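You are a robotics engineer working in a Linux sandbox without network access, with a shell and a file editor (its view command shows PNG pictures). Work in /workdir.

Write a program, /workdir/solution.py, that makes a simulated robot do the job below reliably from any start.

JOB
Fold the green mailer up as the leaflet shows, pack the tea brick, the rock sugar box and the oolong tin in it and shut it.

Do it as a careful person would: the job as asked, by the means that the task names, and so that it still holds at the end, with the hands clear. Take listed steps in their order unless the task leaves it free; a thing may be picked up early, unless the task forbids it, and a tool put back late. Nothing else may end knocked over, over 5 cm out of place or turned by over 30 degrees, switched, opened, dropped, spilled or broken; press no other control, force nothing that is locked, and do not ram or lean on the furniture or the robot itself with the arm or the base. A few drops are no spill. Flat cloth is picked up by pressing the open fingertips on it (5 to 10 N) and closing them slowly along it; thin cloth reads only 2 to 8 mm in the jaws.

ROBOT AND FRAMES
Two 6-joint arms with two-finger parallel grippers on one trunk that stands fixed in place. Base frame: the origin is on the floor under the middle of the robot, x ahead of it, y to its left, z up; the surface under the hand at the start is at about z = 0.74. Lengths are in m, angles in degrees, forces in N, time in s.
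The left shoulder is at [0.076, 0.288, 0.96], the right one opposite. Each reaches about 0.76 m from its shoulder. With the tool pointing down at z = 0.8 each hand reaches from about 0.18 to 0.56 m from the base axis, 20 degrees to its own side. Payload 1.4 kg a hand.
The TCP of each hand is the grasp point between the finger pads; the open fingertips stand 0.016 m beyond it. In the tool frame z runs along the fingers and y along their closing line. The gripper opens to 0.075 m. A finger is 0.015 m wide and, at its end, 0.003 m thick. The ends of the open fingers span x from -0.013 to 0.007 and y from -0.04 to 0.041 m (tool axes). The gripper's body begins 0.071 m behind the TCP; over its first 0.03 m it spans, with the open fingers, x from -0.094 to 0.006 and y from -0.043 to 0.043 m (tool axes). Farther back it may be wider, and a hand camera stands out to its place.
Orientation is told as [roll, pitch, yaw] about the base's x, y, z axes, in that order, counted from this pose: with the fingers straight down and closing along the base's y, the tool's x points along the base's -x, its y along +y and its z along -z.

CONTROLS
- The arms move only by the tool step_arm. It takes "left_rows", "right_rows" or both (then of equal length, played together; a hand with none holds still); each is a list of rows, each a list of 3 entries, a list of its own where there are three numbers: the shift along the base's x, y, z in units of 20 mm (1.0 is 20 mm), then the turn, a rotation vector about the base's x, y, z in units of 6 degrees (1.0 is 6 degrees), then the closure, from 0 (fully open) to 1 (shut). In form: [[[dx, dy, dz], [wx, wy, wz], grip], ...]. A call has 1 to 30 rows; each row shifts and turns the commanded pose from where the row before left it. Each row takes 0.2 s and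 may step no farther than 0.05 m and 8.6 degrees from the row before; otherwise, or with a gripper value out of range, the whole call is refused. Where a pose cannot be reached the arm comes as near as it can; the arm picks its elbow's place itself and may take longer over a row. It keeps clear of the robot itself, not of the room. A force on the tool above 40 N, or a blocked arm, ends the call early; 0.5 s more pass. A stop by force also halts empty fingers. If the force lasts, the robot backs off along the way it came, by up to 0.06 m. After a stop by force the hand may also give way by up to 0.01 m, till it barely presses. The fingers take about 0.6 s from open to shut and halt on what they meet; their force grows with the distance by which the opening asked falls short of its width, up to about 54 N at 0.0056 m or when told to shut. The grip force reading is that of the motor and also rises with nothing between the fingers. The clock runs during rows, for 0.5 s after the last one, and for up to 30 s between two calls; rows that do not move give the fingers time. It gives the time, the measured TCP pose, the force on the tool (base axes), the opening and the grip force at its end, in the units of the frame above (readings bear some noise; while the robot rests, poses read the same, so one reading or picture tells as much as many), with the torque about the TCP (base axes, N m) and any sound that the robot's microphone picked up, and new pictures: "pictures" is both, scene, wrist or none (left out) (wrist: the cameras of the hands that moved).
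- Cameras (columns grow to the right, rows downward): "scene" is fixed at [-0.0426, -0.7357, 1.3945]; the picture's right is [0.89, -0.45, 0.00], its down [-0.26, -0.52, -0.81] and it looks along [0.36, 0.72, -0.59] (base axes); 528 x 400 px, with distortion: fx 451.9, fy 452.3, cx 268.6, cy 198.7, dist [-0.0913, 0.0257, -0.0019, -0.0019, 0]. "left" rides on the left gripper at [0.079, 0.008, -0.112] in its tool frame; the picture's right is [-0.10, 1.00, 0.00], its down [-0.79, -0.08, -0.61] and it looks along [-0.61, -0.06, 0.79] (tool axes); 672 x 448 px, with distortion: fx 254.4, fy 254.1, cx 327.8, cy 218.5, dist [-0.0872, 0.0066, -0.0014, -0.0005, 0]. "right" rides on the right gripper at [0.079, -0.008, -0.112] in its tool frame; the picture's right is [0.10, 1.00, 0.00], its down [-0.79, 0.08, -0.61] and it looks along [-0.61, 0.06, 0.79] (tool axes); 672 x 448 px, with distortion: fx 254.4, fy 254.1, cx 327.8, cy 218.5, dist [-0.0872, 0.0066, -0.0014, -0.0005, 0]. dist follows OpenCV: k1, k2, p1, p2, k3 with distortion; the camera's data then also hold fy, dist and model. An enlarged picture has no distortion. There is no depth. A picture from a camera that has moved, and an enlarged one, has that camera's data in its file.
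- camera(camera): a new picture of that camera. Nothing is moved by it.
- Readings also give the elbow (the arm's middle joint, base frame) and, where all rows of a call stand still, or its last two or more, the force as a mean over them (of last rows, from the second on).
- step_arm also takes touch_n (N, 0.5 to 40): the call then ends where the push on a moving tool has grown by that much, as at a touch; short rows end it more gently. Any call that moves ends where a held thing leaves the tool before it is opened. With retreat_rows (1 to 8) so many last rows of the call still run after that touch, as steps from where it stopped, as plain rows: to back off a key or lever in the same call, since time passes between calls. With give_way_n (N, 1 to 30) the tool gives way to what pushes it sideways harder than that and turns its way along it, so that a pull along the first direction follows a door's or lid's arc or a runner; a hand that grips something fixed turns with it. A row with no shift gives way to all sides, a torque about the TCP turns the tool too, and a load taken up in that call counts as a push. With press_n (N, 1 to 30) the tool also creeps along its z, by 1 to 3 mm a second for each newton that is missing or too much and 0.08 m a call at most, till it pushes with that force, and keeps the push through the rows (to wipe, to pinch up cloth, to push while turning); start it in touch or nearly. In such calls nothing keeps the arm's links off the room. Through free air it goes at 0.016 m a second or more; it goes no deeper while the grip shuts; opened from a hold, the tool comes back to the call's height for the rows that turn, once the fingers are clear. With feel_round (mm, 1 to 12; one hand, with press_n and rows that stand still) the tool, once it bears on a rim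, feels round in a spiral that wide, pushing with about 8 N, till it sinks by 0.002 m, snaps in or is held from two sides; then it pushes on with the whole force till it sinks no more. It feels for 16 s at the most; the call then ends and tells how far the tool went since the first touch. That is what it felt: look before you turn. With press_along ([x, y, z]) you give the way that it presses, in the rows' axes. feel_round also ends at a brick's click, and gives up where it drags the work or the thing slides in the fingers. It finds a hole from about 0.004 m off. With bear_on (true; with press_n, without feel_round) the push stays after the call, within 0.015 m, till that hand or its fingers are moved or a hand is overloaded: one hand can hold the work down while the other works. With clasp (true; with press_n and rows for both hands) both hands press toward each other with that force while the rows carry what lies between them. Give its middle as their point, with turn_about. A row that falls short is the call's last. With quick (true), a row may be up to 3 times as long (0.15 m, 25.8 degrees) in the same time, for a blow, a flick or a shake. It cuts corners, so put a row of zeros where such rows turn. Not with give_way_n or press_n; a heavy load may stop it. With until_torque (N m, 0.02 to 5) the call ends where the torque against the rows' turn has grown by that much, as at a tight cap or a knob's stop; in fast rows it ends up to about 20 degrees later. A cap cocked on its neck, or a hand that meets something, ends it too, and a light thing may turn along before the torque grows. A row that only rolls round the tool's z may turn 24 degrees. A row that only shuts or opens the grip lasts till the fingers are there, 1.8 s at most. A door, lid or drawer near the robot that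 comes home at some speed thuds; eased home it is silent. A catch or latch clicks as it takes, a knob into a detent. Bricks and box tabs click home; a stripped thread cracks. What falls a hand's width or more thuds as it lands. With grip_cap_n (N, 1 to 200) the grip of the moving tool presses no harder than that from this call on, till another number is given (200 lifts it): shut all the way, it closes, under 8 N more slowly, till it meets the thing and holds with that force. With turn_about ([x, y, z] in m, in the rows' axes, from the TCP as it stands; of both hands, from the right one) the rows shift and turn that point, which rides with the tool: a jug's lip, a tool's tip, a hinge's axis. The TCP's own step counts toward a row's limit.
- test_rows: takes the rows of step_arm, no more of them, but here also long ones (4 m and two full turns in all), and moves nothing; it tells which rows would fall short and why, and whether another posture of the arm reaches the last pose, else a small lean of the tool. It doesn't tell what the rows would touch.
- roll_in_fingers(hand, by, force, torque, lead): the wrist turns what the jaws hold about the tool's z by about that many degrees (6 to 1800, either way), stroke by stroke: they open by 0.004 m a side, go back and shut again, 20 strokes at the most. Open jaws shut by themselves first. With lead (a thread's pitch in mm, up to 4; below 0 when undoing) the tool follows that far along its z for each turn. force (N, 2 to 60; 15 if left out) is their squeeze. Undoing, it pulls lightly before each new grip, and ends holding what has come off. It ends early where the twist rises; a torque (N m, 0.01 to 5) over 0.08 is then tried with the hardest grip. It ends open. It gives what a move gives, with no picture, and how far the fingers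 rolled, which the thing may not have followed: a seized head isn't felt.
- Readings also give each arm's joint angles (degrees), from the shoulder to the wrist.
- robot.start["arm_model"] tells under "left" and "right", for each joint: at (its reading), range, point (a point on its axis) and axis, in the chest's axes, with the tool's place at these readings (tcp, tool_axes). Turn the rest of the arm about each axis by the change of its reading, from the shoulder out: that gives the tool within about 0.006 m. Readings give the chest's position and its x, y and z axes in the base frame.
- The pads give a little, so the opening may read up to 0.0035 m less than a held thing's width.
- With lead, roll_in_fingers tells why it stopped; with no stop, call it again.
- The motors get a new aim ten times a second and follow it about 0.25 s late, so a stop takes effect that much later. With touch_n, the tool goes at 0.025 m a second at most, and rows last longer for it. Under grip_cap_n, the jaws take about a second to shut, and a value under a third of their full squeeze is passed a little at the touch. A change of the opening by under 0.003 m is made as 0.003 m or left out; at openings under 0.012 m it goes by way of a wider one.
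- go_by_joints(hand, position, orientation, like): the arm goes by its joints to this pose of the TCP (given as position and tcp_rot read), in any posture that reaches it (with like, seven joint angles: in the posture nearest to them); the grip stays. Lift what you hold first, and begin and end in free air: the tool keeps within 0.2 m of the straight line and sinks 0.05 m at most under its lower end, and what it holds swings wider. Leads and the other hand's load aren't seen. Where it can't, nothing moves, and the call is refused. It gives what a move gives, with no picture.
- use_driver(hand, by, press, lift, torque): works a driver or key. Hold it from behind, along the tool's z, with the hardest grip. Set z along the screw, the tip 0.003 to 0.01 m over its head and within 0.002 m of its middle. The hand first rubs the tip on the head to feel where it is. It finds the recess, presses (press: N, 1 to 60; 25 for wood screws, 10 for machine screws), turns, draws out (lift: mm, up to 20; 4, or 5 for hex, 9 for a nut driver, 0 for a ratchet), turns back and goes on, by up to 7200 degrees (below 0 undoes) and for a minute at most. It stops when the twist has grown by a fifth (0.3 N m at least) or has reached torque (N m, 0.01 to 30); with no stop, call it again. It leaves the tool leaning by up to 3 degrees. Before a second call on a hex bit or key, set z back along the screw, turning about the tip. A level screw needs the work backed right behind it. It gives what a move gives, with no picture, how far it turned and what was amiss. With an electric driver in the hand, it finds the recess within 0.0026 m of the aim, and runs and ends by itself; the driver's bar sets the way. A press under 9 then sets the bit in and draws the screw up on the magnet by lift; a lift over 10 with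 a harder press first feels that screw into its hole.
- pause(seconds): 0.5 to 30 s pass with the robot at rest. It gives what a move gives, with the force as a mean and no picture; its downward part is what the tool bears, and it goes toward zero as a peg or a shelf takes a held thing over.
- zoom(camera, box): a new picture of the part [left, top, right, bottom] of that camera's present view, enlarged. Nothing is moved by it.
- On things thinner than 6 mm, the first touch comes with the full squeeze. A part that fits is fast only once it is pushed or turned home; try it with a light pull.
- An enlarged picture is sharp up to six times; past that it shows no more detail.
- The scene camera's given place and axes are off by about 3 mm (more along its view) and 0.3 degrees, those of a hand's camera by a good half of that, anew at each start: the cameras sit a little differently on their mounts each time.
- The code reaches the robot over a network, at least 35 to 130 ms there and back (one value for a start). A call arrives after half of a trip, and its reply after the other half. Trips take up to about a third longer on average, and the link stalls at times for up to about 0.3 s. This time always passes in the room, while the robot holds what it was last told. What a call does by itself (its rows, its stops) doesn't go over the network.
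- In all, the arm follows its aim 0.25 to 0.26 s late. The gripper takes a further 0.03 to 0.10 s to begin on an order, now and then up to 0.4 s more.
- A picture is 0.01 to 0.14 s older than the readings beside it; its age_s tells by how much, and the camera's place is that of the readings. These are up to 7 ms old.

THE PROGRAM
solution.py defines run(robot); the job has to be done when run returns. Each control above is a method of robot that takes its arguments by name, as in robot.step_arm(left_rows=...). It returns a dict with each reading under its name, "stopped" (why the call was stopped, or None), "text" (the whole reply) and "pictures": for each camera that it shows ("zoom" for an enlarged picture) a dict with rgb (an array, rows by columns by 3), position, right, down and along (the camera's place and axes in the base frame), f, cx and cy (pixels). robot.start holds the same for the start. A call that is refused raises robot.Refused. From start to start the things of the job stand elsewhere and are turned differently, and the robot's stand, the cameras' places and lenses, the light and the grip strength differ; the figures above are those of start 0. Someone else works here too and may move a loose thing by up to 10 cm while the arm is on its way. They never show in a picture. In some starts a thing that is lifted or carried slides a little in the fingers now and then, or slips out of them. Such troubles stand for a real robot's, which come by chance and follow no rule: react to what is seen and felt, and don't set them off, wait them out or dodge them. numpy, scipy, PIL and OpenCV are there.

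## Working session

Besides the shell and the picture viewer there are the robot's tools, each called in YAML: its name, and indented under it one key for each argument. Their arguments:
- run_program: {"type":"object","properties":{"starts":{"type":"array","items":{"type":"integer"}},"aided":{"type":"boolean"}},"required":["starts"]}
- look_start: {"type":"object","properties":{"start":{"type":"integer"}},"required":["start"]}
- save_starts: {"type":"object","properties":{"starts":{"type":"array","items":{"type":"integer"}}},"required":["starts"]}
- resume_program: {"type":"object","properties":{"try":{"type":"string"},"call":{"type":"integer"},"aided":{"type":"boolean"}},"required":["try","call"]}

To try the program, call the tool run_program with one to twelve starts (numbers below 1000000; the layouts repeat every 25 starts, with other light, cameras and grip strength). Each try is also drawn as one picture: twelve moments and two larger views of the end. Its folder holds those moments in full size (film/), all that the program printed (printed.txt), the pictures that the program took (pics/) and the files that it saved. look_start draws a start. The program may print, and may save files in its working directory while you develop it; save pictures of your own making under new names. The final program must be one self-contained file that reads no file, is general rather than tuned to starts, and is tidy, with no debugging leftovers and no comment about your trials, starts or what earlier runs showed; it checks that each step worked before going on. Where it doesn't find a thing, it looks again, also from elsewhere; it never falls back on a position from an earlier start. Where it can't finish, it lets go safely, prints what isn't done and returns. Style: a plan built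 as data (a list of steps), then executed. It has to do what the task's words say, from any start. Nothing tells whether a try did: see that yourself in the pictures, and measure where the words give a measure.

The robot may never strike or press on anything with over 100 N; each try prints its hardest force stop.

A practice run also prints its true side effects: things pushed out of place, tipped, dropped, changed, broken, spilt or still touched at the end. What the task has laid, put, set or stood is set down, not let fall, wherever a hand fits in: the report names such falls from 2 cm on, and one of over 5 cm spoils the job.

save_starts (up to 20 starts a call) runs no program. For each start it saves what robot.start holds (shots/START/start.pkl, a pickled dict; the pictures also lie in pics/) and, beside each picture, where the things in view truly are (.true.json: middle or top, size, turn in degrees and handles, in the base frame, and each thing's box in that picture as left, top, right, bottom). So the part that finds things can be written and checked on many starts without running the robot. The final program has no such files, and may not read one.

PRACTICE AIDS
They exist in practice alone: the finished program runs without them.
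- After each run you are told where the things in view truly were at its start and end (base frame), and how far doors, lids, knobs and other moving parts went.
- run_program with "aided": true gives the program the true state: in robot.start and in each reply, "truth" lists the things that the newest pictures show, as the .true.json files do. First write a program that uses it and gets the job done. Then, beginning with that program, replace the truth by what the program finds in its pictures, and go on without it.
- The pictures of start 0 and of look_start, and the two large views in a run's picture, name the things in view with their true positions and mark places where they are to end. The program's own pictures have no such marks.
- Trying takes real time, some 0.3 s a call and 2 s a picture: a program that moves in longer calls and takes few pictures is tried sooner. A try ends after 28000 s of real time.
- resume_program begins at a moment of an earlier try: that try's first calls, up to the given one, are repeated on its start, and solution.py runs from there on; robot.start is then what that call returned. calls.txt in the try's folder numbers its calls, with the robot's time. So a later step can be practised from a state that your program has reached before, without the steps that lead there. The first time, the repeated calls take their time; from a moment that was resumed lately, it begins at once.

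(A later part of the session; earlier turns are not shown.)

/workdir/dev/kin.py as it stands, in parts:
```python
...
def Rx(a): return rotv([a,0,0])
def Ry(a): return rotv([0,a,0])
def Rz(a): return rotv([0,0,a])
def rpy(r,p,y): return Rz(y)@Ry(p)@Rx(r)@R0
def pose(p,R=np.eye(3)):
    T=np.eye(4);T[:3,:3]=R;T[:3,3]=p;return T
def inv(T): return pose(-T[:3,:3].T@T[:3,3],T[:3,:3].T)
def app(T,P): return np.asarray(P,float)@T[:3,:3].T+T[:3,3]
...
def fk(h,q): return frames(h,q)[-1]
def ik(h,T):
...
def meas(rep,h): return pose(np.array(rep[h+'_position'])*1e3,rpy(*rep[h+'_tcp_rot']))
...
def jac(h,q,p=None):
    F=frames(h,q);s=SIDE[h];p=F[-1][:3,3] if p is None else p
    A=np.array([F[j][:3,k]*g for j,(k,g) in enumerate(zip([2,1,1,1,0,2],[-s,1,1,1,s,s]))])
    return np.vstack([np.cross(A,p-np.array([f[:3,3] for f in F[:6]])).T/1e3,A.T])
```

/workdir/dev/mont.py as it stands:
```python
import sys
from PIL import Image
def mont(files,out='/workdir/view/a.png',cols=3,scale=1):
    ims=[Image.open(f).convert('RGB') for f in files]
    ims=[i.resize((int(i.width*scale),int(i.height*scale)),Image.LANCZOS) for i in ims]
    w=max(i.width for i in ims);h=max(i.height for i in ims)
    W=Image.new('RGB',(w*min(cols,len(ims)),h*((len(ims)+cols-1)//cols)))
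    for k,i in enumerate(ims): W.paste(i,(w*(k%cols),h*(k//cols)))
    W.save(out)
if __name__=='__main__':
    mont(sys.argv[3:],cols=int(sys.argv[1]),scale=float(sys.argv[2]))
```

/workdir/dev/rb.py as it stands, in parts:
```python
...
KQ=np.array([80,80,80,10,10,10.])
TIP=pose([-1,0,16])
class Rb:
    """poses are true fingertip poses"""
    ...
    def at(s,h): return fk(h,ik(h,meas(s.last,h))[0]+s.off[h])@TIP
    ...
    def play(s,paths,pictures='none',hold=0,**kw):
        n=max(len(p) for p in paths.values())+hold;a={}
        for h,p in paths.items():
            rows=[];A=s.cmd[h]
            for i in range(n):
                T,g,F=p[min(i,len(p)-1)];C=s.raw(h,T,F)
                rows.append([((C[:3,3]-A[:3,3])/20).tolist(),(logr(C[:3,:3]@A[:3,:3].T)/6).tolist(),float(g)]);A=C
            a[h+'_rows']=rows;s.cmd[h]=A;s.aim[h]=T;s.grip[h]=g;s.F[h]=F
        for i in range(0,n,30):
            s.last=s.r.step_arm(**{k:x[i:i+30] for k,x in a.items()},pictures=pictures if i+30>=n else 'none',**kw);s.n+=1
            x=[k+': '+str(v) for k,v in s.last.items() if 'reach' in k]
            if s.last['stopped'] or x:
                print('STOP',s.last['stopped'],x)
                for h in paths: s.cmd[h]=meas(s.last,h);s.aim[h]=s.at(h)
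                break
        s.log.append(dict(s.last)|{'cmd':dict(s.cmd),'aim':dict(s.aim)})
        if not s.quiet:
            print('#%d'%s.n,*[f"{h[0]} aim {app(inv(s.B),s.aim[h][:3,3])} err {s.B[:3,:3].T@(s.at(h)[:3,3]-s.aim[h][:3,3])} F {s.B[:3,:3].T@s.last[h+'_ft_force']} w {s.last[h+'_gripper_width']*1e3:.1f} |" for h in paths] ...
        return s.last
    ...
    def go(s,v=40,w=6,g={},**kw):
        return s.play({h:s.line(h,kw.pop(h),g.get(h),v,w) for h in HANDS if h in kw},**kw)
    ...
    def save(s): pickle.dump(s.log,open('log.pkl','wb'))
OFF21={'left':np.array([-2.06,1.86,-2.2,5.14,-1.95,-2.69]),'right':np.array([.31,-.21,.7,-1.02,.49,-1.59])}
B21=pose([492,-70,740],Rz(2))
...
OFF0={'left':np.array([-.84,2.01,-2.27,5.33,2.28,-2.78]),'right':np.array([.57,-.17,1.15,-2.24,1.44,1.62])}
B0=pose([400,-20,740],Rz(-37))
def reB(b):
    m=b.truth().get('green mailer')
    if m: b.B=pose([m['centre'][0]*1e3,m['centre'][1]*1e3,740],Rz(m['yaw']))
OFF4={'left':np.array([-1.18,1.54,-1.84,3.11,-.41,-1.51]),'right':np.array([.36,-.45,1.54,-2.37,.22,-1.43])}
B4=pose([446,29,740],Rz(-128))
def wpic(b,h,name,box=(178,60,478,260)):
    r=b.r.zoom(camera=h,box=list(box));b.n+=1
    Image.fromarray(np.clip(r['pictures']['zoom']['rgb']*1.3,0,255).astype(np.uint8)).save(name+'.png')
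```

run_program:
  starts: [21]
  aided: true

```text
start 21: the program crashed; ended at 8 s after 6 calls; force stops 0; side effects: gift is still touched; picture: runs/020_start21/film.png
truly, at the start (base frame, m): green mailer middle [0.492, -0.07, 0.741], turned 2.0 degrees; tea brick middle [0.368, -0.311, 0.749], turned -57.0 degrees; green mailer inside top [0.492, -0.066, 0.743], turned 2.0 degrees; rock sugar box middle [0.5, -0.269, 0.75], turned 40.0 degrees; oolong tin middle [0.342, 0.217, 0.75], turned -101.0 degrees; green mailer left back ear middle [0.369, 0.013, 0.741], turned to 0.0 degrees (shut 90.0, open 0.0); green mailer left lid wing middle [0.379, 0.102, 0.741], turned to 0.0 degrees (shut 90.0, open 0.0); green mailer left inner wall middle [0.301, -0.075, 0.741], turned to 0.0 degrees (shut 90.0, open 0.0); green mailer left wall top middle [0.333, -0.075, 0.741], turned to 0.0 degrees (shut 90.0, open 0.0); green mailer left outer wall middle [0.365, -0.074, 0.741], turned to -0.0 degrees (shut 90.0, open 0.0); green mailer left front ear middle [0.374, -0.16, 0.741], turned to -0.0 degrees (shut 90.0, open 0.0); green mailer back wall middle [0.49, 0.018, 0.741], turned to -0.0 degrees (shut 90.0, open 0.0); green mailer front wall middle [0.495, -0.158, 0.741], turned to 0.0 degrees (shut 90.0, open 0.0); green mailer lid middle [0.488, 0.104, 0.741], turned to -0.0 degrees (shut 90.0, open 0.0); green mailer tuck flap middle [0.486, 0.187, 0.741], turned to -0.0 degrees (shut 90.0, open 0.0); green mailer right front ear middle [0.616, -0.154, 0.741], turned to -0.0 degrees (shut 90.0, open 0.0)
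truly, at the end (base frame, m): green mailer middle [0.493, -0.072, 0.741], turned 2.0 degrees; tea brick middle [0.368, -0.311, 0.749], turned -57.0 degrees; green mailer inside top [0.493, -0.068, 0.743], turned 2.0 degrees; rock sugar box middle [0.5, -0.269, 0.75], turned 40.0 degrees; oolong tin middle [0.342, 0.217, 0.75], turned -101.0 degrees; green mailer front wall middle [0.496, -0.159, 0.742], turned to 0.0 degrees (shut 90.0, open 0.0); green mailer back wall middle [0.491, 0.016, 0.741], turned to -0.0 degrees (shut 90.0, open 0.0); green mailer left front ear middle [0.375, -0.162, 0.742], turned to 0.0 degrees (shut 90.0, open 0.0); green mailer left back ear middle [0.37, 0.011, 0.742], turned to 0.0 degrees (shut 90.0, open 0.0); green mailer left outer wall middle [0.366, -0.075, 0.742], turned to 0.0 degrees (shut 90.0, open 0.0); green mailer lid middle [0.488, 0.103, 0.742], turned to 0.0 degrees (shut 90.0, open 0.0); green mailer left wall top middle [0.333, -0.076, 0.742], turned to -0.0 degrees (shut 90.0, open 0.0); green mailer left lid wing middle [0.38, 0.101, 0.742], turned to 0.0 degrees (shut 90.0, open 0.0); green mailer right front ear middle [0.617, -0.155, 0.742], turned to 0.0 degrees (shut 90.0, open 0.0); green mailer right back ear middle [0.612, 0.018, 0.742], turned to 0.0 degrees (shut 90.0, open 0.0); green mailer left inner wall middle [0.302, -0.077, 0.742], turned to -0.0 degrees (shut 90.0, open 0.0)
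truly, parts that move: green mailer left back ear turns from 90 (shut) to 0 (open) degrees: 0 at the start, 0 to 0 on the way, 0 at the end; green mailer left lid wing turns from 90 (shut) to 0 (open) degrees: 0 at the start, 0 to 0 on the way, 0 at the end; green mailer left inner wall turns from 90 (shut) to 0 (open) degrees: 0 at the start, 0 to 0 on the way, -0 at the end; green mailer left wall top turns from 90 (shut) to 0 (open) degrees: 0 at the start, 0 to 0 on the way, -0 at the end; green mailer left outer wall turns from 90 (shut) to 0 (open) degrees: -0 at the start, -0 to -0 on the way, 0 at the end; green mailer left front ear turns from 90 (shut) to 0 (open) degrees: -0 at the start, -0 to -0 on the way, 0 at the end; green mailer back wall turns from 90 (shut) to 0 (open) degrees: -0 at the start, -0 to -0 on the way, -0 at the end; green mailer front wall turns from 90 (shut) to 0 (open) degrees: 0 at the start, 0 to 0 on the way, 0 at the end
STOP stopped in row 8 (left hand): the arm was blocked (hand on something outside); the commanded pose is now the measured one []
Traceback (most recent call last):
  File "solution.py", line 191, in run
    b.go(right=[(G(-117,-3,12),[0,f,-4]) for f in np.linspace(1,N,6)],left=[(H,[0,-f*.6,-26]) for f in np.linspace(1,N,6)],hold=1,v=5)
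    ~~~~^^^^^^^^^^^^^^^^^^^^^^^^^^^^^^^^^^^^^^^^^^^^^^^^^^^^^^^^^^^^^^^^^^^^^^^^^^^^^^^^^^^^^^^^^^^^^^^^^^^^^^^^^^^^^^^^^^^^^^^^^^^^^^
  File "solution.py", line 146, in go
    return s.play({h:s.line(h,kw.pop(h),g.get(h),v,w) for h in HANDS if h in kw},**kw)
           ~~~~~~^^^^^^^^^^^^^^^^^^^^^^^^^^^^^^^^^^^^^^^^^^^^^^^^^^^^^^^^^^^^^^^^^^^^^
  File "solution.py", line 127, in play
    s.last=s.r.step_arm(**{k:x[i:i+30] for k,x in a.items()},pictures=pictures if i+30>=n else 'none',**kw);s.n+=1
           ~~~~~~~~~~~~^^^^^^^^^^^^^^^^^^^^^^^^^^^^^^^^^^^^^^^^^^^^^^^^^^^^^^^^^^^^^^^^^^^^^^^^^^^^^^^^^^^^
Refused: row 1 steps farther than a row can; nothing moved
```

```bash
cd /workdir; cat runs/020_start21/calls.txt | cut -c1-300; grep -h "blocked" runs/*/printed.txt | sort | uniq -c | cut -c1-200; python3 - <<'E'
import sys;sys.path.insert(0,'dev')
from kin import *
exec(open('dev/rb.py').read())
def show(h,B,T,F,off):
    q,m=ik(h,B@T@inv(TIP));dq=np.degrees(jac(h,q,app(B@T,[0,0,0]))[:3].T@(B[:3,:3]@F)/KQ)
    print(q,dq,(fk(h,q+dq)@TIP)[:3,3]-(B@T)[:3,3])
show('left',B21,pose([-30,40,-2],Rx(-35)@Ry(-15)@rpy(0,0,0)),[0,0,-26],OFF21)
show('left',B0,pose([-20,15,-3],rpy(-30,0,0)),[0,-3,-26],OFF0)
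show('left',B4,pose([0,0,-2],Ry(-25)@Rx(25)@rpy(0,0,90)),[0,0,-22],OFF4)
E
```

```text
1 2.0 s step_arm
2 3.3 s step_arm
3 4.7 s step_arm
4 7.3 s step_arm
5 8.3 s step_arm
      1 STOP stopped in row 8 (left hand): the arm was blocked (hand on something outside); the commanded pose is now the measured one []
[29.8 51.2 95.4  0.4 70.5 42.4] [ 0.   9.2  5.3 15.1 11.  -3.7] [-109.4  102.7 -112. ]
[30.5 66.5 59.8 57.4 60.2 -7.5] [ 1.   7.8  3.3 -8.2 10.  -2.6] [ -9.5  33.7 -86.9]
[24.8 49.6 93.  15.9 62.  -2.2] [ 0.   7.   3.8  5.9  9.9 -2.3] [-61.7  62.2 -75.8]
```

```bash
cd /workdir
cat > dev/e8.py <<'E'
def run(robot):
    b=Rb(robot,OFF21);b.B=B21
    P=lambda x,y,z,R:b.B@pose([x,y,z],R)
    b.quiet=True
    b.pt['right']=np.array([0,37.5,0])
    x=-35
    G=lambda z,r:P(x,-47.5,z,Rx(r)@rpy(0,0,0))@pose([0,-37.5,0])
    b.go(right=G(110,4),left=pose([300,300,950],rpy(0,0,0)))
    for N,V in ((15,22),):
        b.go(right=G(20,4),hold=1,g={'right':0})
        b.go(right=G(6,4),hold=1,v=8)
        b.go(right=G(0,4),hold=1,v=8)
        b.quiet=False
        b.go(right=(G(0,4),[0,0,-V]),hold=1)
        wpic(b,'right','w0')
        b.go(right=(G(0,4),[0,0,-V]),g={'right':1},hold=5,grip_cap_n=N)
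        wpic(b,'right','w1')
        b.go(right=(G(0,-10),[0,0,-V]),w=4)
        wpic(b,'right','w2')
        b.go(right=(G(0,-28),[0,0,-V]),w=4)
        wpic(b,'right','w3')
        b.go(right=(G(0,-40),[0,0,-V]),w=4)
        wpic(b,'right','w4')
        b.go(right=(G(0,-10),[0,0,-3]),g={'right':0})
        b.go(right=G(60,0))
        wpic(b,'right','w5')
    b.save()
E
cat dev/kin.py dev/rb.py dev/e8.py > solution.py; python3 dev/mock.py 21
```

```text
LIMIT right [ 31.4  95.4  15.4  88.4 117.   41.2]
margin {'left': np.float64(16.780912324526213), 'right': np.float64(-0.35926434554008324)} wrist x {'left': np.float64(317.5510684102105), 'right': np.float64(402.2649016776777)} hands apart 281.8907013211869
```

run_program:
  starts: [21]
  aided: true

```text
start 21: the program ran to its end; ended at 23 s after 17 calls; force stops 0; side effects: none; picture: runs/021_start21/film.png
truly, at the start (base frame, m): green mailer middle [0.492, -0.07, 0.741], turned 2.0 degrees; tea brick middle [0.368, -0.311, 0.749], turned -57.0 degrees; green mailer inside top [0.492, -0.066, 0.743], turned 2.0 degrees; rock sugar box middle [0.5, -0.269, 0.75], turned 40.0 degrees; oolong tin middle [0.342, 0.217, 0.75], turned -101.0 degrees; green mailer left back ear middle [0.369, 0.013, 0.741], turned to 0.0 degrees (shut 90.0, open 0.0); green mailer left lid wing middle [0.379, 0.102, 0.741], turned to 0.0 degrees (shut 90.0, open 0.0); green mailer left inner wall middle [0.301, -0.075, 0.741], turned to 0.0 degrees (shut 90.0, open 0.0); green mailer left wall top middle [0.333, -0.075, 0.741], turned to 0.0 degrees (shut 90.0, open 0.0); green mailer left outer wall middle [0.365, -0.074, 0.741], turned to -0.0 degrees (shut 90.0, open 0.0); green mailer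 left front ear middle [0.374, -0.16, 0.741], turned to -0.0 degrees (shut 90.0, open 0.0); green mailer back wall middle [0.49, 0.018, 0.741], turned to -0.0 degrees (shut 90.0, open 0.0); green mailer front wall middle [0.495, -0.158, 0.741], turned to 0.0 degrees (shut 90.0, open 0.0); green mailer lid middle [0.488, 0.104, 0.741], turned to -0.0 degrees (shut 90.0, open 0.0); green mailer tuck flap middle [0.486, 0.187, 0.741], turned to -0.0 degrees (shut 90.0, open 0.0); green mailer right front ear middle [0.616, -0.154, 0.741], turned to -0.0 degrees (shut 90.0, open 0.0)
truly, at the end (base frame, m): green mailer middle [0.501, -0.067, 0.742], turned 2.0 degrees; tea brick middle [0.368, -0.311, 0.749], turned -57.0 degrees; green mailer inside top [0.501, -0.063, 0.743], turned 2.0 degrees; rock sugar box middle [0.5, -0.269, 0.75], turned 40.0 degrees; oolong tin middle [0.342, 0.217, 0.75], turned -101.0 degrees; green mailer front wall middle [0.504, -0.154, 0.747], turned to 10.7 degrees (shut 90.0, open 0.0); green mailer left front ear middle [0.383, -0.157, 0.747], turned to 0.0 degrees (shut 90.0, open 0.0); green mailer left outer wall middle [0.374, -0.071, 0.742], turned to 0.1 degrees (shut 90.0, open 0.0); green mailer left wall top middle [0.342, -0.072, 0.742], turned to 0.0 degrees (shut 90.0, open 0.0); green mailer right front ear middle [0.625, -0.15, 0.747], turned to 0.0 degrees (shut 90.0, open 0.0); green mailer left inner wall middle [0.31, -0.073, 0.742], turned to 0.0 degrees (shut 90.0, open 0.0); green mailer back wall middle [0.499, 0.021, 0.742], turned to -0.0 degrees (shut 90.0, open 0.0); green mailer left back ear middle [0.378, 0.016, 0.742], turned to 0.0 degrees (shut 90.0, open 0.0); green mailer right outer wall middle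 [0.629, -0.063, 0.742], turned to 0.2 degrees (shut 90.0, open 0.0); green mailer right wall top middle [0.661, -0.062, 0.742], turned to 0.0 degrees (shut 90.0, open 0.0); green mailer right back ear middle [0.62, 0.023, 0.742], turned to 0.0 degrees (shut 90.0, open 0.0)
truly, parts that move: green mailer left back ear turns from 90 (shut) to 0 (open) degrees: 0 at the start, 0 to 0 on the way, 0 at the end; green mailer left lid wing turns from 90 (shut) to 0 (open) degrees: 0 at the start, 0 to 0 on the way, 0 at the end; green mailer left inner wall turns from 90 (shut) to 0 (open) degrees: 0 at the start, 0 to 0 on the way, 0 at the end; green mailer left wall top turns from 90 (shut) to 0 (open) degrees: 0 at the start, 0 to 0 on the way, 0 at the end; green mailer left outer wall turns from 90 (shut) to 0 (open) degrees: -0 at the start, -0 to 0.1 on the way, 0.1 at the end; green mailer left front ear turns from 90 (shut) to 0 (open) degrees: -0 at the start, -0 to -0 on the way, 0 at the end; green mailer back wall turns from 90 (shut) to 0 (open) degrees: -0 at the start, -0 to -0 on the way, -0 at the end; green mailer front wall turns from 90 (shut) to 0 (open) degrees: 0 at the start, 0 to 12.7 on the way, 10.7 at the end
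#5 r aim [-35.  -84.9  -2.6] err [ 1.2 -5.1 -0.4] F [ 0.3  3.  22.6] w 74.8 |  box[0. 0. 1.] y2.0 t0
#7 r aim [-35.  -84.9  -2.6] err [ 1.3 -4.6 -0.6] F [ 1.2  1.1 20.8] w 65.8 |  box[-0. -3.  1.] y2.0 t0
#9 r aim [-35.  -84.4   6.5] err [ 0.9 -0.9 -2.6] F [ 0.1 -2.6 21. ] w 65.3 | fw=13 box[-0. -3.  1.] y2.0 t0
#11 r aim [-35.  -80.6  17.6] err [ 1.1  1.2 -6. ] F [-0.8 -0.9 20. ] w 52.8 | fw=11 box[-0. -2.  2.] y2.0 t0
LIMIT right [ 31.4  95.4  15.4  88.4 117.   41.2]
#13 r aim [-35.  -76.2  24.1] err [  8.2  13.3 -18.3] F [-8.5 -2.5 25.6] w 19.4 | fw=11 box[6. 1. 2.] y2.0 t0
#15 r aim [-35.  -84.4   6.5] err [10.8 -4.9  2.8] F [3.6 0.3 3.5] w 74.8 | fw=11 box[10.  2.  2.] y2.0 t0
#16 r aim [-35. -85.  60.] err [2.  2.8 1. ] F [ 2.4  1.  -0.7] w 74.8 | fw=11 box[9. 3. 2.] y2.0 t0
```

```bash
cd /workdir; cd runs/021_start21; python3 ../../dev/mont.py 3 0.65 w0.png w1.png w2.png w3.png w4.png w5.png
```

```text
(no output)
```

View /workdir/view/a.png

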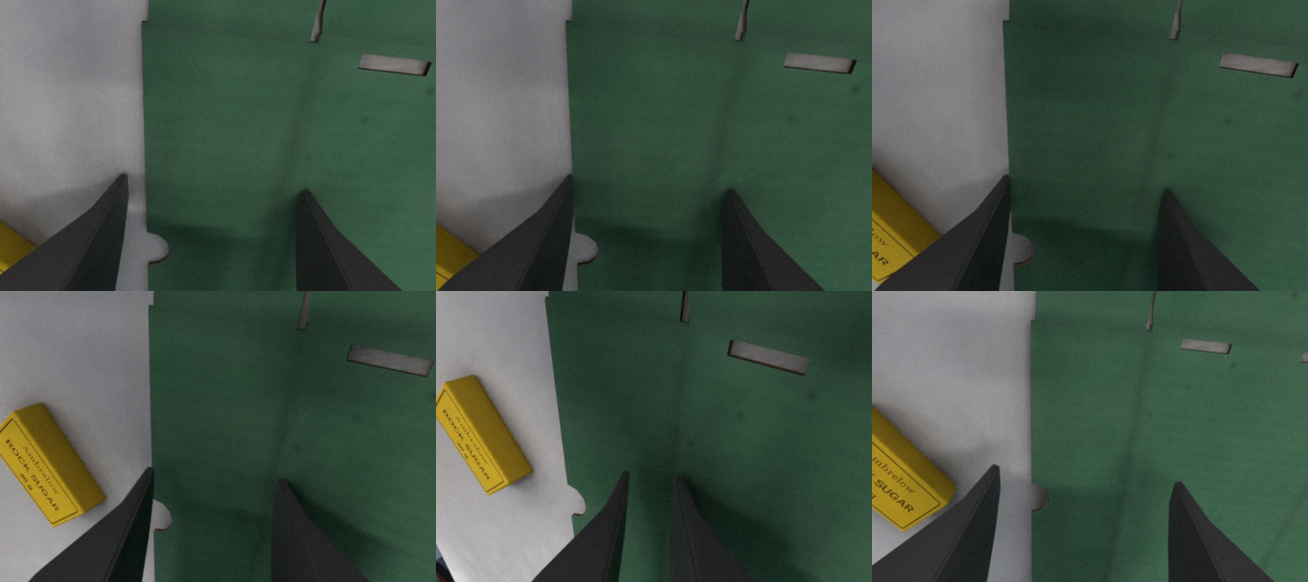

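```bash
cd /workdir
cat > dev/e9.py <<'E'
def run(robot):
    b=Rb(robot,OFF21);b.B=pose([501,-67,740],Rz(2));reB(b)
    P=lambda x,y,z,R:b.B@pose([x,y,z],R)
    b.quiet=True
    x=-65;pt=-15
    G=lambda y,z,r,w=37.5:P(x,y,z,Rx(r)@Ry(pt)@rpy(0,0,0))@pose([0,w,0])
    b.go(right=G(-130,50,55),g={'right':0},grip_cap_n=200)
    b.go(right=G(-125,4,55),hold=1,v=10)
    b.go(right=G(-104,4,55),hold=1,v=6)
    b.quiet=False
    wpic(b,'right','w0')
    def arc(a,V,rad=42):
        t=np.radians(a);return (G(-59-rad*np.cos(t),1+rad*np.sin(t),90-a,0),[0,0,-V])
    b.play({'right':[(G(-104+8*s,4+18*s,55,37.5*(1-s)),s,np.zeros(3)) for s in np.linspace(.1,1,10)]},hold=2)
    wpic(b,'right','w1')
    for A in (60,90,120,140):
        b.go(right=[arc(a,4+a/12) for a in np.arange(40,A+1,10)],hold=2)
        print(b.last['right_wrist_torque'],b.last['right_finger_force'])
        wpic(b,'right','a%d'%A)
        b.go(right=[arc(a,3) for a in np.arange(A,A*.55-5,-5)],hold=2)
        print(b.last['right_wrist_torque'])
    b.go(right=b.aim['right'],g={'right':.3},hold=2)
    b.go(right=b.aim['right']@pose([0,0,-50]),hold=1)
    b.save()
E
cat dev/kin.py dev/rb.py dev/e9.py > solution.py; python3 dev/mock.py 21
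```

```text
LIMIT right [ 43.1  95.2  14.5  91.2 127.   50.1]
LIMIT right [ 43.1  92.5  13.6  97.9 132.5  48.3]
margin {'left': 99, 'right': np.float64(-11.665578621315106)} wrist x {'left': 999, 'right': np.float64(380.512588088098)} hands apart 229.14042126208372
```

resume_program:
  try: "runs/021_start21"
  call: 16
  aided: true

```text
start 21: the program ran to its end; ended at 62 s after 20 calls; force stops 0; side effects: gift is still touched; picture: runs/022_start21/film.png
truly, at the start (base frame, m): green mailer middle [0.492, -0.07, 0.741], turned 2.0 degrees; tea brick middle [0.368, -0.311, 0.749], turned -57.0 degrees; green mailer inside top [0.492, -0.066, 0.743], turned 2.0 degrees; rock sugar box middle [0.5, -0.269, 0.75], turned 40.0 degrees; oolong tin middle [0.342, 0.217, 0.75], turned -101.0 degrees; green mailer left back ear middle [0.369, 0.013, 0.741], turned to 0.0 degrees (shut 90.0, open 0.0); green mailer left lid wing middle [0.379, 0.102, 0.741], turned to 0.0 degrees (shut 90.0, open 0.0); green mailer left inner wall middle [0.301, -0.075, 0.741], turned to 0.0 degrees (shut 90.0, open 0.0); green mailer left wall top middle [0.333, -0.075, 0.741], turned to 0.0 degrees (shut 90.0, open 0.0); green mailer left outer wall middle [0.365, -0.074, 0.741], turned to -0.0 degrees (shut 90.0, open 0.0); green mailer left front ear middle [0.374, -0.16, 0.741], turned to -0.0 degrees (shut 90.0, open 0.0); green mailer back wall middle [0.49, 0.018, 0.741], turned to -0.0 degrees (shut 90.0, open 0.0); green mailer front wall middle [0.495, -0.158, 0.741], turned to 0.0 degrees (shut 90.0, open 0.0); green mailer lid middle [0.488, 0.104, 0.741], turned to -0.0 degrees (shut 90.0, open 0.0); green mailer tuck flap middle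 [0.486, 0.187, 0.741], turned to -0.0 degrees (shut 90.0, open 0.0); green mailer right front ear middle [0.616, -0.154, 0.741], turned to -0.0 degrees (shut 90.0, open 0.0)
truly, at the end (base frame, m): green mailer middle [0.507, -0.027, 0.742], turned -2.0 degrees; tea brick middle [0.368, -0.311, 0.749], turned -57.0 degrees; green mailer inside top [0.507, -0.023, 0.743], turned -2.0 degrees; rock sugar box middle [0.5, -0.269, 0.75], turned 40.0 degrees; oolong tin middle [0.342, 0.217, 0.75], turned -101.0 degrees; green mailer left front ear middle [0.382, -0.108, 0.746], turned to 0.2 degrees (shut 90.0, open 0.0); green mailer front wall middle [0.503, -0.115, 0.746], turned to 8.3 degrees (shut 90.0, open 0.0); green mailer left outer wall middle [0.379, -0.022, 0.742], turned to 0.4 degrees (shut 90.0, open 0.0); green mailer left wall top middle [0.347, -0.02, 0.742], turned to -0.0 degrees (shut 90.0, open 0.0); green mailer left inner wall middle [0.315, -0.019, 0.742], turned to 0.0 degrees (shut 90.0, open 0.0); green mailer left back ear middle [0.39, 0.065, 0.742], turned to 0.0 degrees (shut 90.0, open 0.0); green mailer back wall middle [0.511, 0.061, 0.742], turned to -0.1 degrees (shut 90.0, open 0.0); green mailer right front ear middle [0.624, -0.119, 0.745], turned to 0.0 degrees (shut 90.0, open 0.0); green mailer right outer wall middle [0.634, -0.033, 0.742], turned to 0.1 degrees (shut 90.0, open 0.0); green mailer right wall top middle [0.667, -0.034, 0.742], turned to 0.0 degrees (shut 90.0, open 0.0); green mailer left lid wing middle [0.406, 0.153, 0.742], turned to 0.0 degrees (shut 90.0, open 0.0)
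truly, parts that move: green mailer left back ear turns from 90 (shut) to 0 (open) degrees: 0 at the start, 0 to 0 on the way, 0 at the end; green mailer left lid wing turns from 90 (shut) to 0 (open) degrees: 0 at the start, 0 to 0 on the way, 0 at the end; green mailer left inner wall turns from 90 (shut) to 0 (open) degrees: 0 at the start, 0 to 0 on the way, 0 at the end; green mailer left wall top turns from 90 (shut) to 0 (open) degrees: 0 at the start, 0 to 0 on the way, -0 at the end; green mailer left outer wall turns from 90 (shut) to 0 (open) degrees: -0 at the start, -0 to 0.7 on the way, 0.4 at the end; green mailer left front ear turns from 90 (shut) to 0 (open) degrees: -0 at the start, -0 to 0.2 on the way, 0.2 at the end; green mailer back wall turns from 90 (shut) to 0 (open) degrees: -0 at the start, -0.1 to -0 on the way, -0.1 at the end; green mailer front wall turns from 90 (shut) to 0 (open) degrees: 0 at the start, 0 to 12.7 on the way, 8.3 at the end
#5 r aim [-65. -96.  22.] err [-1.4 -3.3 -0.6] F [0.  0.5 0.1] w 0.0 | fw=11 box[-0. 16.  1.] y0.0 t0
#7 r aim [-65.  -80.   37.4] err [-28.  -20.5 -31.8] F [ 0.3  0.9 -0.4] w 0.0 | fw=11 box[-0. 16.  1.] y0.0 t0
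[0.04, 0.01, 0.03] 39.1
#9 r aim [-65.  -95.4  22. ] err [ -7.   -7.2 -12.9] F [-1.   0.1  0.6] w 0.0 | fw=11 box[-0. 18.  2.] y0.0 t0
[-0.04, -0.02, 0.03]
#10 r aim [-65. -59.  43.] err [-31.4 -14.5 -28.5] F [-1.  -0.3 -0.3] w 0.0 | fw=11 box[-1. 22.  2.] y-2.0 t0
[0.03, -0.01, -0.01] 38.8
#12 r aim [-65.  -88.7  30.7] err [ -7.1  -7.9 -10.7] F [-0.1 -0.8 -0.2] w 0.0 | fw=11 box[-1. 22.  2.] y-2.0 t0
[-0.01, 0.0, -0.01]
#13 r aim [-65.  -38.   37.4] err [-22.7  -3.9 -32.6] F [-0.6 -0.5  4.5] w 0.0 | fw=6 box[ 2. 26.  2.] y-2.0 t0
[-0.07, 0.06, 0.01] 38.4
#15 r aim [-65.  -76.7  39.1] err [-11.   -6.8  -9.8] F [0.2 0.1 0.7] w 0.0 | fw=8 box[ 2. 26.  2.] y-2.0 t0
[0.02, -0.01, -0.05]
LIMIT right [ 43.1  95.2  14.5  91.2 127.   50.1]
LIMIT right [ 43.1  95.2  14.5  91.2 127.   50.1]
LIMIT right [ 43.1  95.2  14.5  91.2 127.   50.1]
#16 r aim [-65.  -26.8  28. ] err [  7.5  14.3 -25.4] F [-6.2 -2.7 15.8] w 0.0 | fw=6 low=1 box[14. 42.  2.] y-2.0 t0
[0.03, -0.11, -0.08] 38.8
LIMIT right [ 43.1  94.3  14.2  93.4 128.9  49.5]
LIMIT right [ 43.1  93.4  13.9  95.7 130.7  48.9]
LIMIT right [ 43.1  92.5  13.6  97.9 132.5  48.3]
LIMIT right [ 43.1  91.6  13.3 100.1 134.3  47.7]
STOP None ['right hand out of reach, approached as far as the arm can: row 4 (row 4: joint 4 at its end (1 is at the shoulder); short by 0.016 m and 3.0 degrees)']
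#18 r aim [-69.1 -24.9   6.3] err [0. 0. 0.] F [ 0.2 -0.3  2.1] w 0.0 | fw=8 low=1 box[ 2. 30.  2.] y-2.0 t0
[-0.04, -0.02, 0.03]
LIMIT right [ 43.   82.5  33.   88.  134.2  47.5]
LIMIT right [ 43.   82.5  33.   88.  134.2  47.5]
LIMIT right [ 43.   82.5  33.   88.  134.2  47.5]
#19 r aim [-69.1 -24.9   6.3] err [ 4.5 -3.7 18.5] F [-3.  -2.9  8. ] w 51.6 | fw=8 box[ 7. 40.  2.] y-2.0 t0
LIMIT right [ 45.   90.5  13.1 101.8 133.4  50. ]
LIMIT right [ 47.   88.8  13.1 105.1 132.6  52.4]
LIMIT right [ 47.   88.8  13.1 105.1 132.6  52.4]
STOP None ['right hand out of reach, approached as far as the arm can: row 1 (row 1: joint 4 at its end (1 is at the shoulder); short by 0.019 m and 0.0 degrees)']
#20 r aim [-65.6 -28.2  24.9] err [0. 0. 0.] F [ 1.1 -0.7  3.3] w 51.9 | fw=8 box[ 7. 40.  2.] y-2.0 t0
```

```bash
cd /workdir; cd runs/022_start21; head -3 printed.txt; python3 ../../dev/mont.py 2 0.9 w0.png w1.png
```

```text
#5 r aim [-65. -96.  22.] err [-1.4 -3.3 -0.6] F [0.  0.5 0.1] w 0.0 | fw=11 box[-0. 16.  1.] y0.0 t0
#7 r aim [-65.  -80.   37.4] err [-28.  -20.5 -31.8] F [ 0.3  0.9 -0.4] w 0.0 | fw=11 box[-0. 16.  1.] y0.0 t0
[0.04, 0.01, 0.03] 39.1
```

View /workdir/view/a.png

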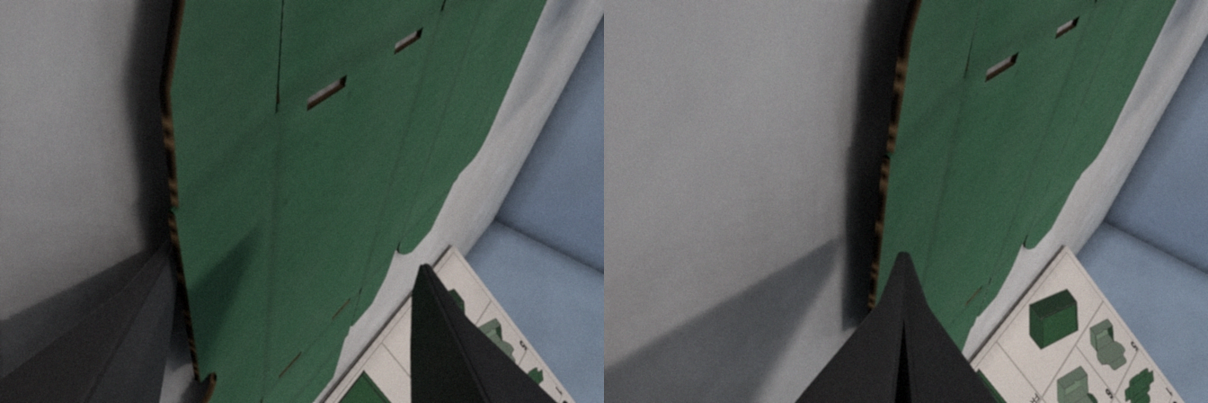

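```bash
cd /workdir; cat > dev/e9.py <<'E'
def run(robot):
    b=Rb(robot,OFF21);b.B=pose([501,-67,740],Rz(2));reB(b)
    P=lambda x,y,z,R:b.B@pose([x,y,z],R)
    b.quiet=True
    b.pt['right']=np.array([0,37.5,0])
    x=-60;pt=-12;V=22
    G=lambda z,r:P(x,-47.5,z,Rx(r)@Ry(pt)@rpy(0,0,0))@pose([0,-37.5,0])
    b.go(right=G(25,0),hold=1,g={'right':0})
    b.go(right=G(1,0),hold=1,v=8)
    b.go(right=(G(1,0),[0,0,-V]),hold=1)
    b.go(right=(G(1,0),[0,0,-V]),g={'right':1},hold=5,grip_cap_n=15)
    b.B=pose([-40,0,0])@b.B
    b.quiet=False
    b.go(right=(G(1,0),[-6,0,-V]),v=10,hold=1)
    b.go(right=(G(1,-20),[0,0,-V]),w=4)
    b.go(right=(G(1,-42),[0,0,-V]),w=4,hold=1)
    wpic(b,'right','w0')
    b.go(right=(G(1,-15),[0,0,-V]),w=5)
    b.go(right=(G(1,-15),[0,0,-3]),g={'right':0})
    b.go(right=G(60,0))
    reB(b)
    b.pt['right']=np.zeros(3)
    G=lambda y,z,r,w=37.5:P(x,y,z,Rx(r)@Ry(pt)@rpy(0,0,0))@pose([0,w,0])
    b.quiet=True
    b.go(right=G(-135,50,50),g={'right':0},grip_cap_n=200)
    b.go(right=G(-120,15,50),hold=1,v=15)
    b.go(right=G(-92,8,50),hold=1,v=8)
    b.quiet=False
    wpic(b,'right','w1')
    def arc(a,V,rad=30):
        t=np.radians(a);return (G(-59-rad*np.cos(t),1+rad*np.sin(t),90-a,0),[0,0,-V])
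    b.play({'right':[(G(-92+9*s,8+13*s,50,37.5*(1-s)),s,np.zeros(3)) for s in np.linspace(.1,1,10)]},hold=2)
    wpic(b,'right','w2')
    if b.last['right_gripper_width']<0.0004: return
    for A in (90,115,135):
        b.go(right=[arc(a,2+a/14) for a in np.arange(45,A+1,10 if A>90 else 5)],hold=2)
        print(b.last['right_wrist_torque'],b.last['right_finger_force'])
        b.go(right=[arc(a,2) for a in np.arange(A,A*.55-5,-5)],hold=2)
        print(b.last['right_wrist_torque'])
    b.go(right=b.aim['right'],g={'right':.3},hold=2)
    b.go(right=b.aim['right']@pose([0,0,-50]),hold=1)
    b.save()
E
cat dev/kin.py dev/rb.py dev/e9.py > solution.py; python3 dev/mock.py 21
```

```text
margin {'left': 99, 'right': np.float64(9.654080709866975)} wrist x {'left': 999, 'right': np.float64(382.2200296162191)} hands apart 223.60415044600876
```

resume_program:
  try: "runs/021_start21"
  call: 16
  aided: true

```text
start 21: the program crashed; ended at 54 s after 19 calls; force stops 0; side effects: none; picture: runs/023_start21/film.png
truly, at the start (base frame, m): green mailer middle [0.492, -0.07, 0.741], turned 2.0 degrees; tea brick middle [0.368, -0.311, 0.749], turned -57.0 degrees; green mailer inside top [0.492, -0.066, 0.743], turned 2.0 degrees; rock sugar box middle [0.5, -0.269, 0.75], turned 40.0 degrees; oolong tin middle [0.342, 0.217, 0.75], turned -101.0 degrees; green mailer left back ear middle [0.369, 0.013, 0.741], turned to 0.0 degrees (shut 90.0, open 0.0); green mailer left lid wing middle [0.379, 0.102, 0.741], turned to 0.0 degrees (shut 90.0, open 0.0); green mailer left inner wall middle [0.301, -0.075, 0.741], turned to 0.0 degrees (shut 90.0, open 0.0); green mailer left wall top middle [0.333, -0.075, 0.741], turned to 0.0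 degrees (shut 90.0, open 0.0); green mailer left outer wall middle [0.365, -0.074, 0.741], turned to -0.0 degrees (shut 90.0, open 0.0); green mailer left front ear middle [0.374, -0.16, 0.741], turned to -0.0 degrees (shut 90.0, open 0.0); green mailer back wall middle [0.49, 0.018, 0.741], turned to -0.0 degrees (shut 90.0, open 0.0); green mailer front wall middle [0.495, -0.158, 0.741], turned to 0.0 degrees (shut 90.0, open 0.0); green mailer lid middle [0.488, 0.104, 0.741], turned to -0.0 degrees (shut 90.0, open 0.0); green mailer tuck flap middle [0.486, 0.187, 0.741], turned to -0.0 degrees (shut 90.0, open 0.0); green mailer right front ear middle [0.616, -0.154, 0.741], turned to -0.0 degrees (shut 90.0, open 0.0)
truly, at the end (base frame, m): green mailer middle [0.481, -0.032, 0.742], turned -5.0 degrees; tea brick middle [0.368, -0.311, 0.749], turned -57.0 degrees; green mailer inside top [0.481, -0.028, 0.743], turned -5.0 degrees; rock sugar box middle [0.5, -0.269, 0.75], turned 40.0 degrees; oolong tin middle [0.342, 0.217, 0.75], turned -101.0 degrees; green mailer left front ear middle [0.352, -0.105, 0.75], turned to 0.1 degrees (shut 90.0, open 0.0); green mailer front wall middle [0.472, -0.118, 0.75], turned to 18.0 degrees (shut 90.0, open 0.0); green mailer left outer wall middle [0.354, -0.02, 0.742], turned to 0.6 degrees (shut 90.0, open 0.0); green mailer left wall top middle [0.321, -0.017, 0.742], turned to 0.1 degrees (shut 90.0, open 0.0); green mailer left inner wall middle [0.29, -0.014, 0.743], turned to 0.1 degrees (shut 90.0, open 0.0); green mailer right front ear middle [0.593, -0.128, 0.75], turned to 0.0 degrees (shut 90.0, open 0.0); green mailer left back ear middle [0.368, 0.066, 0.742], turned to 1.3 degrees (shut 90.0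, open 0.0); green mailer back wall middle [0.489, 0.056, 0.742], turned to -0.3 degrees (shut 90.0, open 0.0); green mailer right outer wall middle [0.607, -0.044, 0.742], turned to 0.0 degrees (shut 90.0, open 0.0); green mailer right wall top middle [0.64, -0.047, 0.742], turned to 0.0 degrees (shut 90.0, open 0.0); green mailer left lid wing middle [0.389, 0.153, 0.742], turned to 1.3 degrees (shut 90.0, open 0.0)
truly, parts that move: green mailer left back ear turns from 90 (shut) to 0 (open) degrees: 0 at the start, 0 to 1.5 on the way, 1.3 at the end; green mailer left lid wing turns from 90 (shut) to 0 (open) degrees: 0 at the start, 0 to 1.3 on the way, 1.3 at the end; green mailer left inner wall turns from 90 (shut) to 0 (open) degrees: 0 at the start, 0 to 0.1 on the way, 0.1 at the end; green mailer left wall top turns from 90 (shut) to 0 (open) degrees: 0 at the start, 0 to 0.1 on the way, 0.1 at the end; green mailer left outer wall turns from 90 (shut) to 0 (open) degrees: -0 at the start, -0 to 1.5 on the way, 0.6 at the end; green mailer left front ear turns from 90 (shut) to 0 (open) degrees: -0 at the start, -0 to 0.1 on the way, 0.1 at the end; green mailer back wall turns from 90 (shut) to 0 (open) degrees: -0 at the start, -0.3 to -0 on the way, -0.3 at the end; green mailer front wall turns from 90 (shut) to 0 (open) degrees: 0 at the start, 0 to 53.1 on the way, 18 at the end
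#5 r aim [-60. -85.   1.] err [ 3.8 -7.4 -2.1] F [ 7.3 -1.6 18.8] w 55.7 | fw=12 box[22. -5.  2.] y0.0 t0
#6 r aim [-60.  -82.7  13.8] err [ 9.9 -4.1 -3.4] F [ 1.9 -0.8 19.7] w 55.1 | fw=31 box[22. -5.  1.] y0.0 t0
#7 r aim [-60.  -75.4  26.1] err [11.1 -3.6 -6.3] F [ 2.  -2.4 19.7] w 53.1 | fw=53 box[22. -5.  1.] y0.0 t0
#9 r aim [-60.  -83.7  10.7] err [10.4 -5.4 -1.2] F [ 1.6 -0.2 19.1] w 53.1 | fw=28 box[22. -5.  2.] y0.0 t0
#10 r aim [-60.  -83.7  10.7] err [ 8.6 -9.3  3.2] F [ 1.3 -1.4  2.8] w 74.8 | fw=22 box[20. -3.  2.] y0.0 t0
#11 r aim [-60. -85.  60.] err [-0.9 -2.2 -1.1] F [ 1.1  0.8 -0.2] w 75.1 | fw=22 box[19. -2.  2.] y-1.0 t0
#16 r aim [-60. -83.  21.] err [-3.2 -1.2  1.6] F [0.2 0.6 0.2] w 1.7 | fw=23 lbe=2 llw=1 low=2 box[-0. 26.  4.] y-3.0 t1
STOP stopped in row 5 (right hand): the held thing left the tool; the commanded pose is now the measured one []
#18 r aim [-77.  -91.4   3.5] err [0. 0. 0.] F [ 1.3  0.  -0.2] w 0.0 | fw=18 lbe=1 llw=1 low=1 box[ 0. 36.  2.] y-5.0 t0
[-0.01, 0.0, 0.01] 35.6
Traceback (most recent call last):
  File "solution.py", line 212, in run
    b.go(right=[arc(a,2) for a in np.arange(A,A*.55-5,-5)],hold=2)
    ~~~~^^^^^^^^^^^^^^^^^^^^^^^^^^^^^^^^^^^^^^^^^^^^^^^^^^^^^^^^^^
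  File "solution.py", line 146, in go
    return s.play({h:s.line(h,kw.pop(h),g.get(h),v,w) for h in HANDS if h in kw},**kw)
           ~~~~~~^^^^^^^^^^^^^^^^^^^^^^^^^^^^^^^^^^^^^^^^^^^^^^^^^^^^^^^^^^^^^^^^^^^^^
  File "solution.py", line 127, in play
    s.last=s.r.step_arm(**{k:x[i:i+30] for k,x in a.items()},pictures=pictures if i+30>=n else 'none',**kw);s.n+=1
           ~~~~~~~~~~~~^^^^^^^^^^^^^^^^^^^^^^^^^^^^^^^^^^^^^^^^^^^^^^^^^^^^^^^^^^^^^^^^^^^^^^^^^^^^^^^^^^^^
Refused: row 1 steps farther than a row can; nothing moved
```

```bash
cd /workdir; cd runs/023_start21; grep -E "^#1[2-6]" printed.txt; python3 ../../dev/mont.py 3 0.7 w0.png w1.png w2.png
```

```text
#16 r aim [-60. -83.  21.] err [-3.2 -1.2  1.6] F [0.2 0.6 0.2] w 1.7 | fw=23 lbe=2 llw=1 low=2 box[-0. 26.  4.] y-3.0 t1
```

View /workdir/view/a.png

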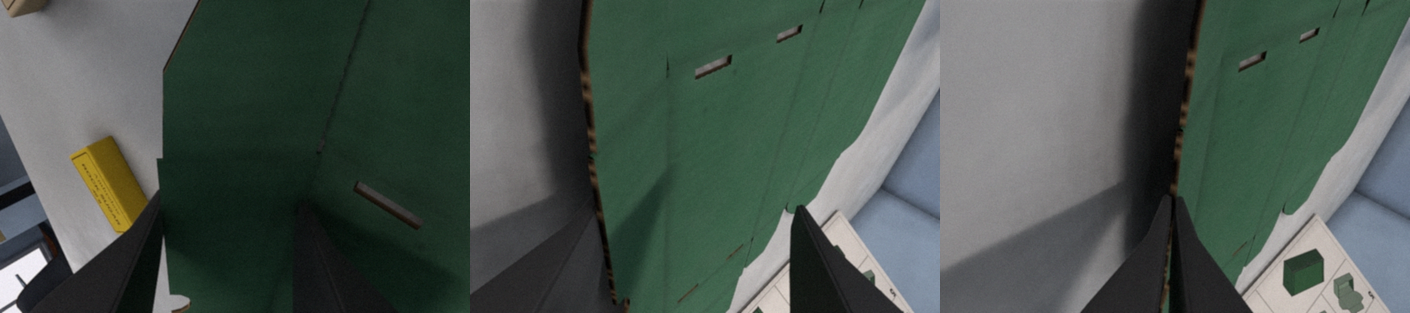

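```bash
cd /workdir; sed -n '16,30p' runs/023_start21/calls.txt | tr '\n' ';'; python3 - <<'E'
s=open('dev/rb.py').read()
s=s.replace("for h in paths: s.cmd[h]=meas(s.last,h);s.aim[h]=s.at(h)\n","for h in paths: s.cmd[h]=meas(s.last,h);s.aim[h]=s.at(h);s.F[h]=np.zeros(3)\n")
open('dev/rb.py','w').write(s)
E
cat > dev/e10.py <<'E'
def run(robot):
    b=Rb(robot,OFF21);b.B=pose([480,-69,740],Rz(1));reB(b)
    P=lambda x,y,z,R:b.B@pose([x,y,z],R)
    b.quiet=True
    x=-45;pt=-12
    G=lambda y,z,r:P(x,y,z,Rx(r)@Ry(pt)@rpy(0,0,0))
    RH=Rx(-22)@Ry(-8)@rpy(0,0,0);H=P(-45,50,0,RH)
    b.go(right=G(-150,60,55),left=P(-45,50,90,RH),g={'right':1,'left':1},grip_cap_n=200)
    b.go(right=G(-130,10,55),left=P(-45,50,15,RH),hold=1,v=20)
    b.go(left=H,v=8,hold=1)
    b.go(left=(H,[0,0,-20]),right=G(-125,3,55),hold=1)
    b.go(right=G(-98,3,55),hold=1,v=6)
    b.quiet=False
    def arc(a,Ft,rad=42):
        t=np.radians(a);e=np.array([-np.cos(t),np.sin(t)]);n=np.array([np.sin(t),np.cos(t)]);p=np.array([-59,1.3])+rad*e-3*n
        return (G(*p,np.interp(a,[60,150],[55,0])),[0,*(Ft*n)])
    for A in (60,90,120,150,175):
        aa=np.r_[np.arange(A*.4,A,8),A]
        f=lambda a:max(0,min((a-A*.4)*.25,(7+.42*a)*.25))
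        b.go(right=[arc(a,f(a)) for a in aa],left=[(H,[0,-.6*f(a)*np.sin(np.radians(a)),-20]) for a in aa],hold=2,w=8)
        b.go(right=[arc(a,f(a)*.7) for a in aa[::-1]]+[arc(A*.4-8,0)],left=[(H,[0,-.4*f(a)*np.sin(np.radians(a)),-20]) for a in aa[::-1]],hold=2,w=8)
        if b.last['stopped']: break
    wpic(b,'right','w0')
    b.save()
E
cat dev/kin.py dev/rb.py dev/e10.py > solution.py; python3 dev/mock.py 21
```

```text
16 22.5 s step_arm;17 23.6 s step_arm;18 25.0 s step_arm;19 26.9 s step_arm;20 33.5 s step_arm;21 35.0 s step_arm;22 36.6 s step_arm;23 38.6 s step_arm;24 38.6 s zoom;25 40.6 s step_arm;26 42.1 s step_arm;27 43.3 s step_arm;28 45.6 s step_arm;29 47.0 s step_arm;30 48.5 s step_arm;
margin {'left': np.float64(21.513921288343212), 'right': np.float64(14.387428936019617)} wrist x {'left': np.float64(331.8981350380749), 'right': np.float64(381.3836463657126)} hands apart 118.83928969417715
```

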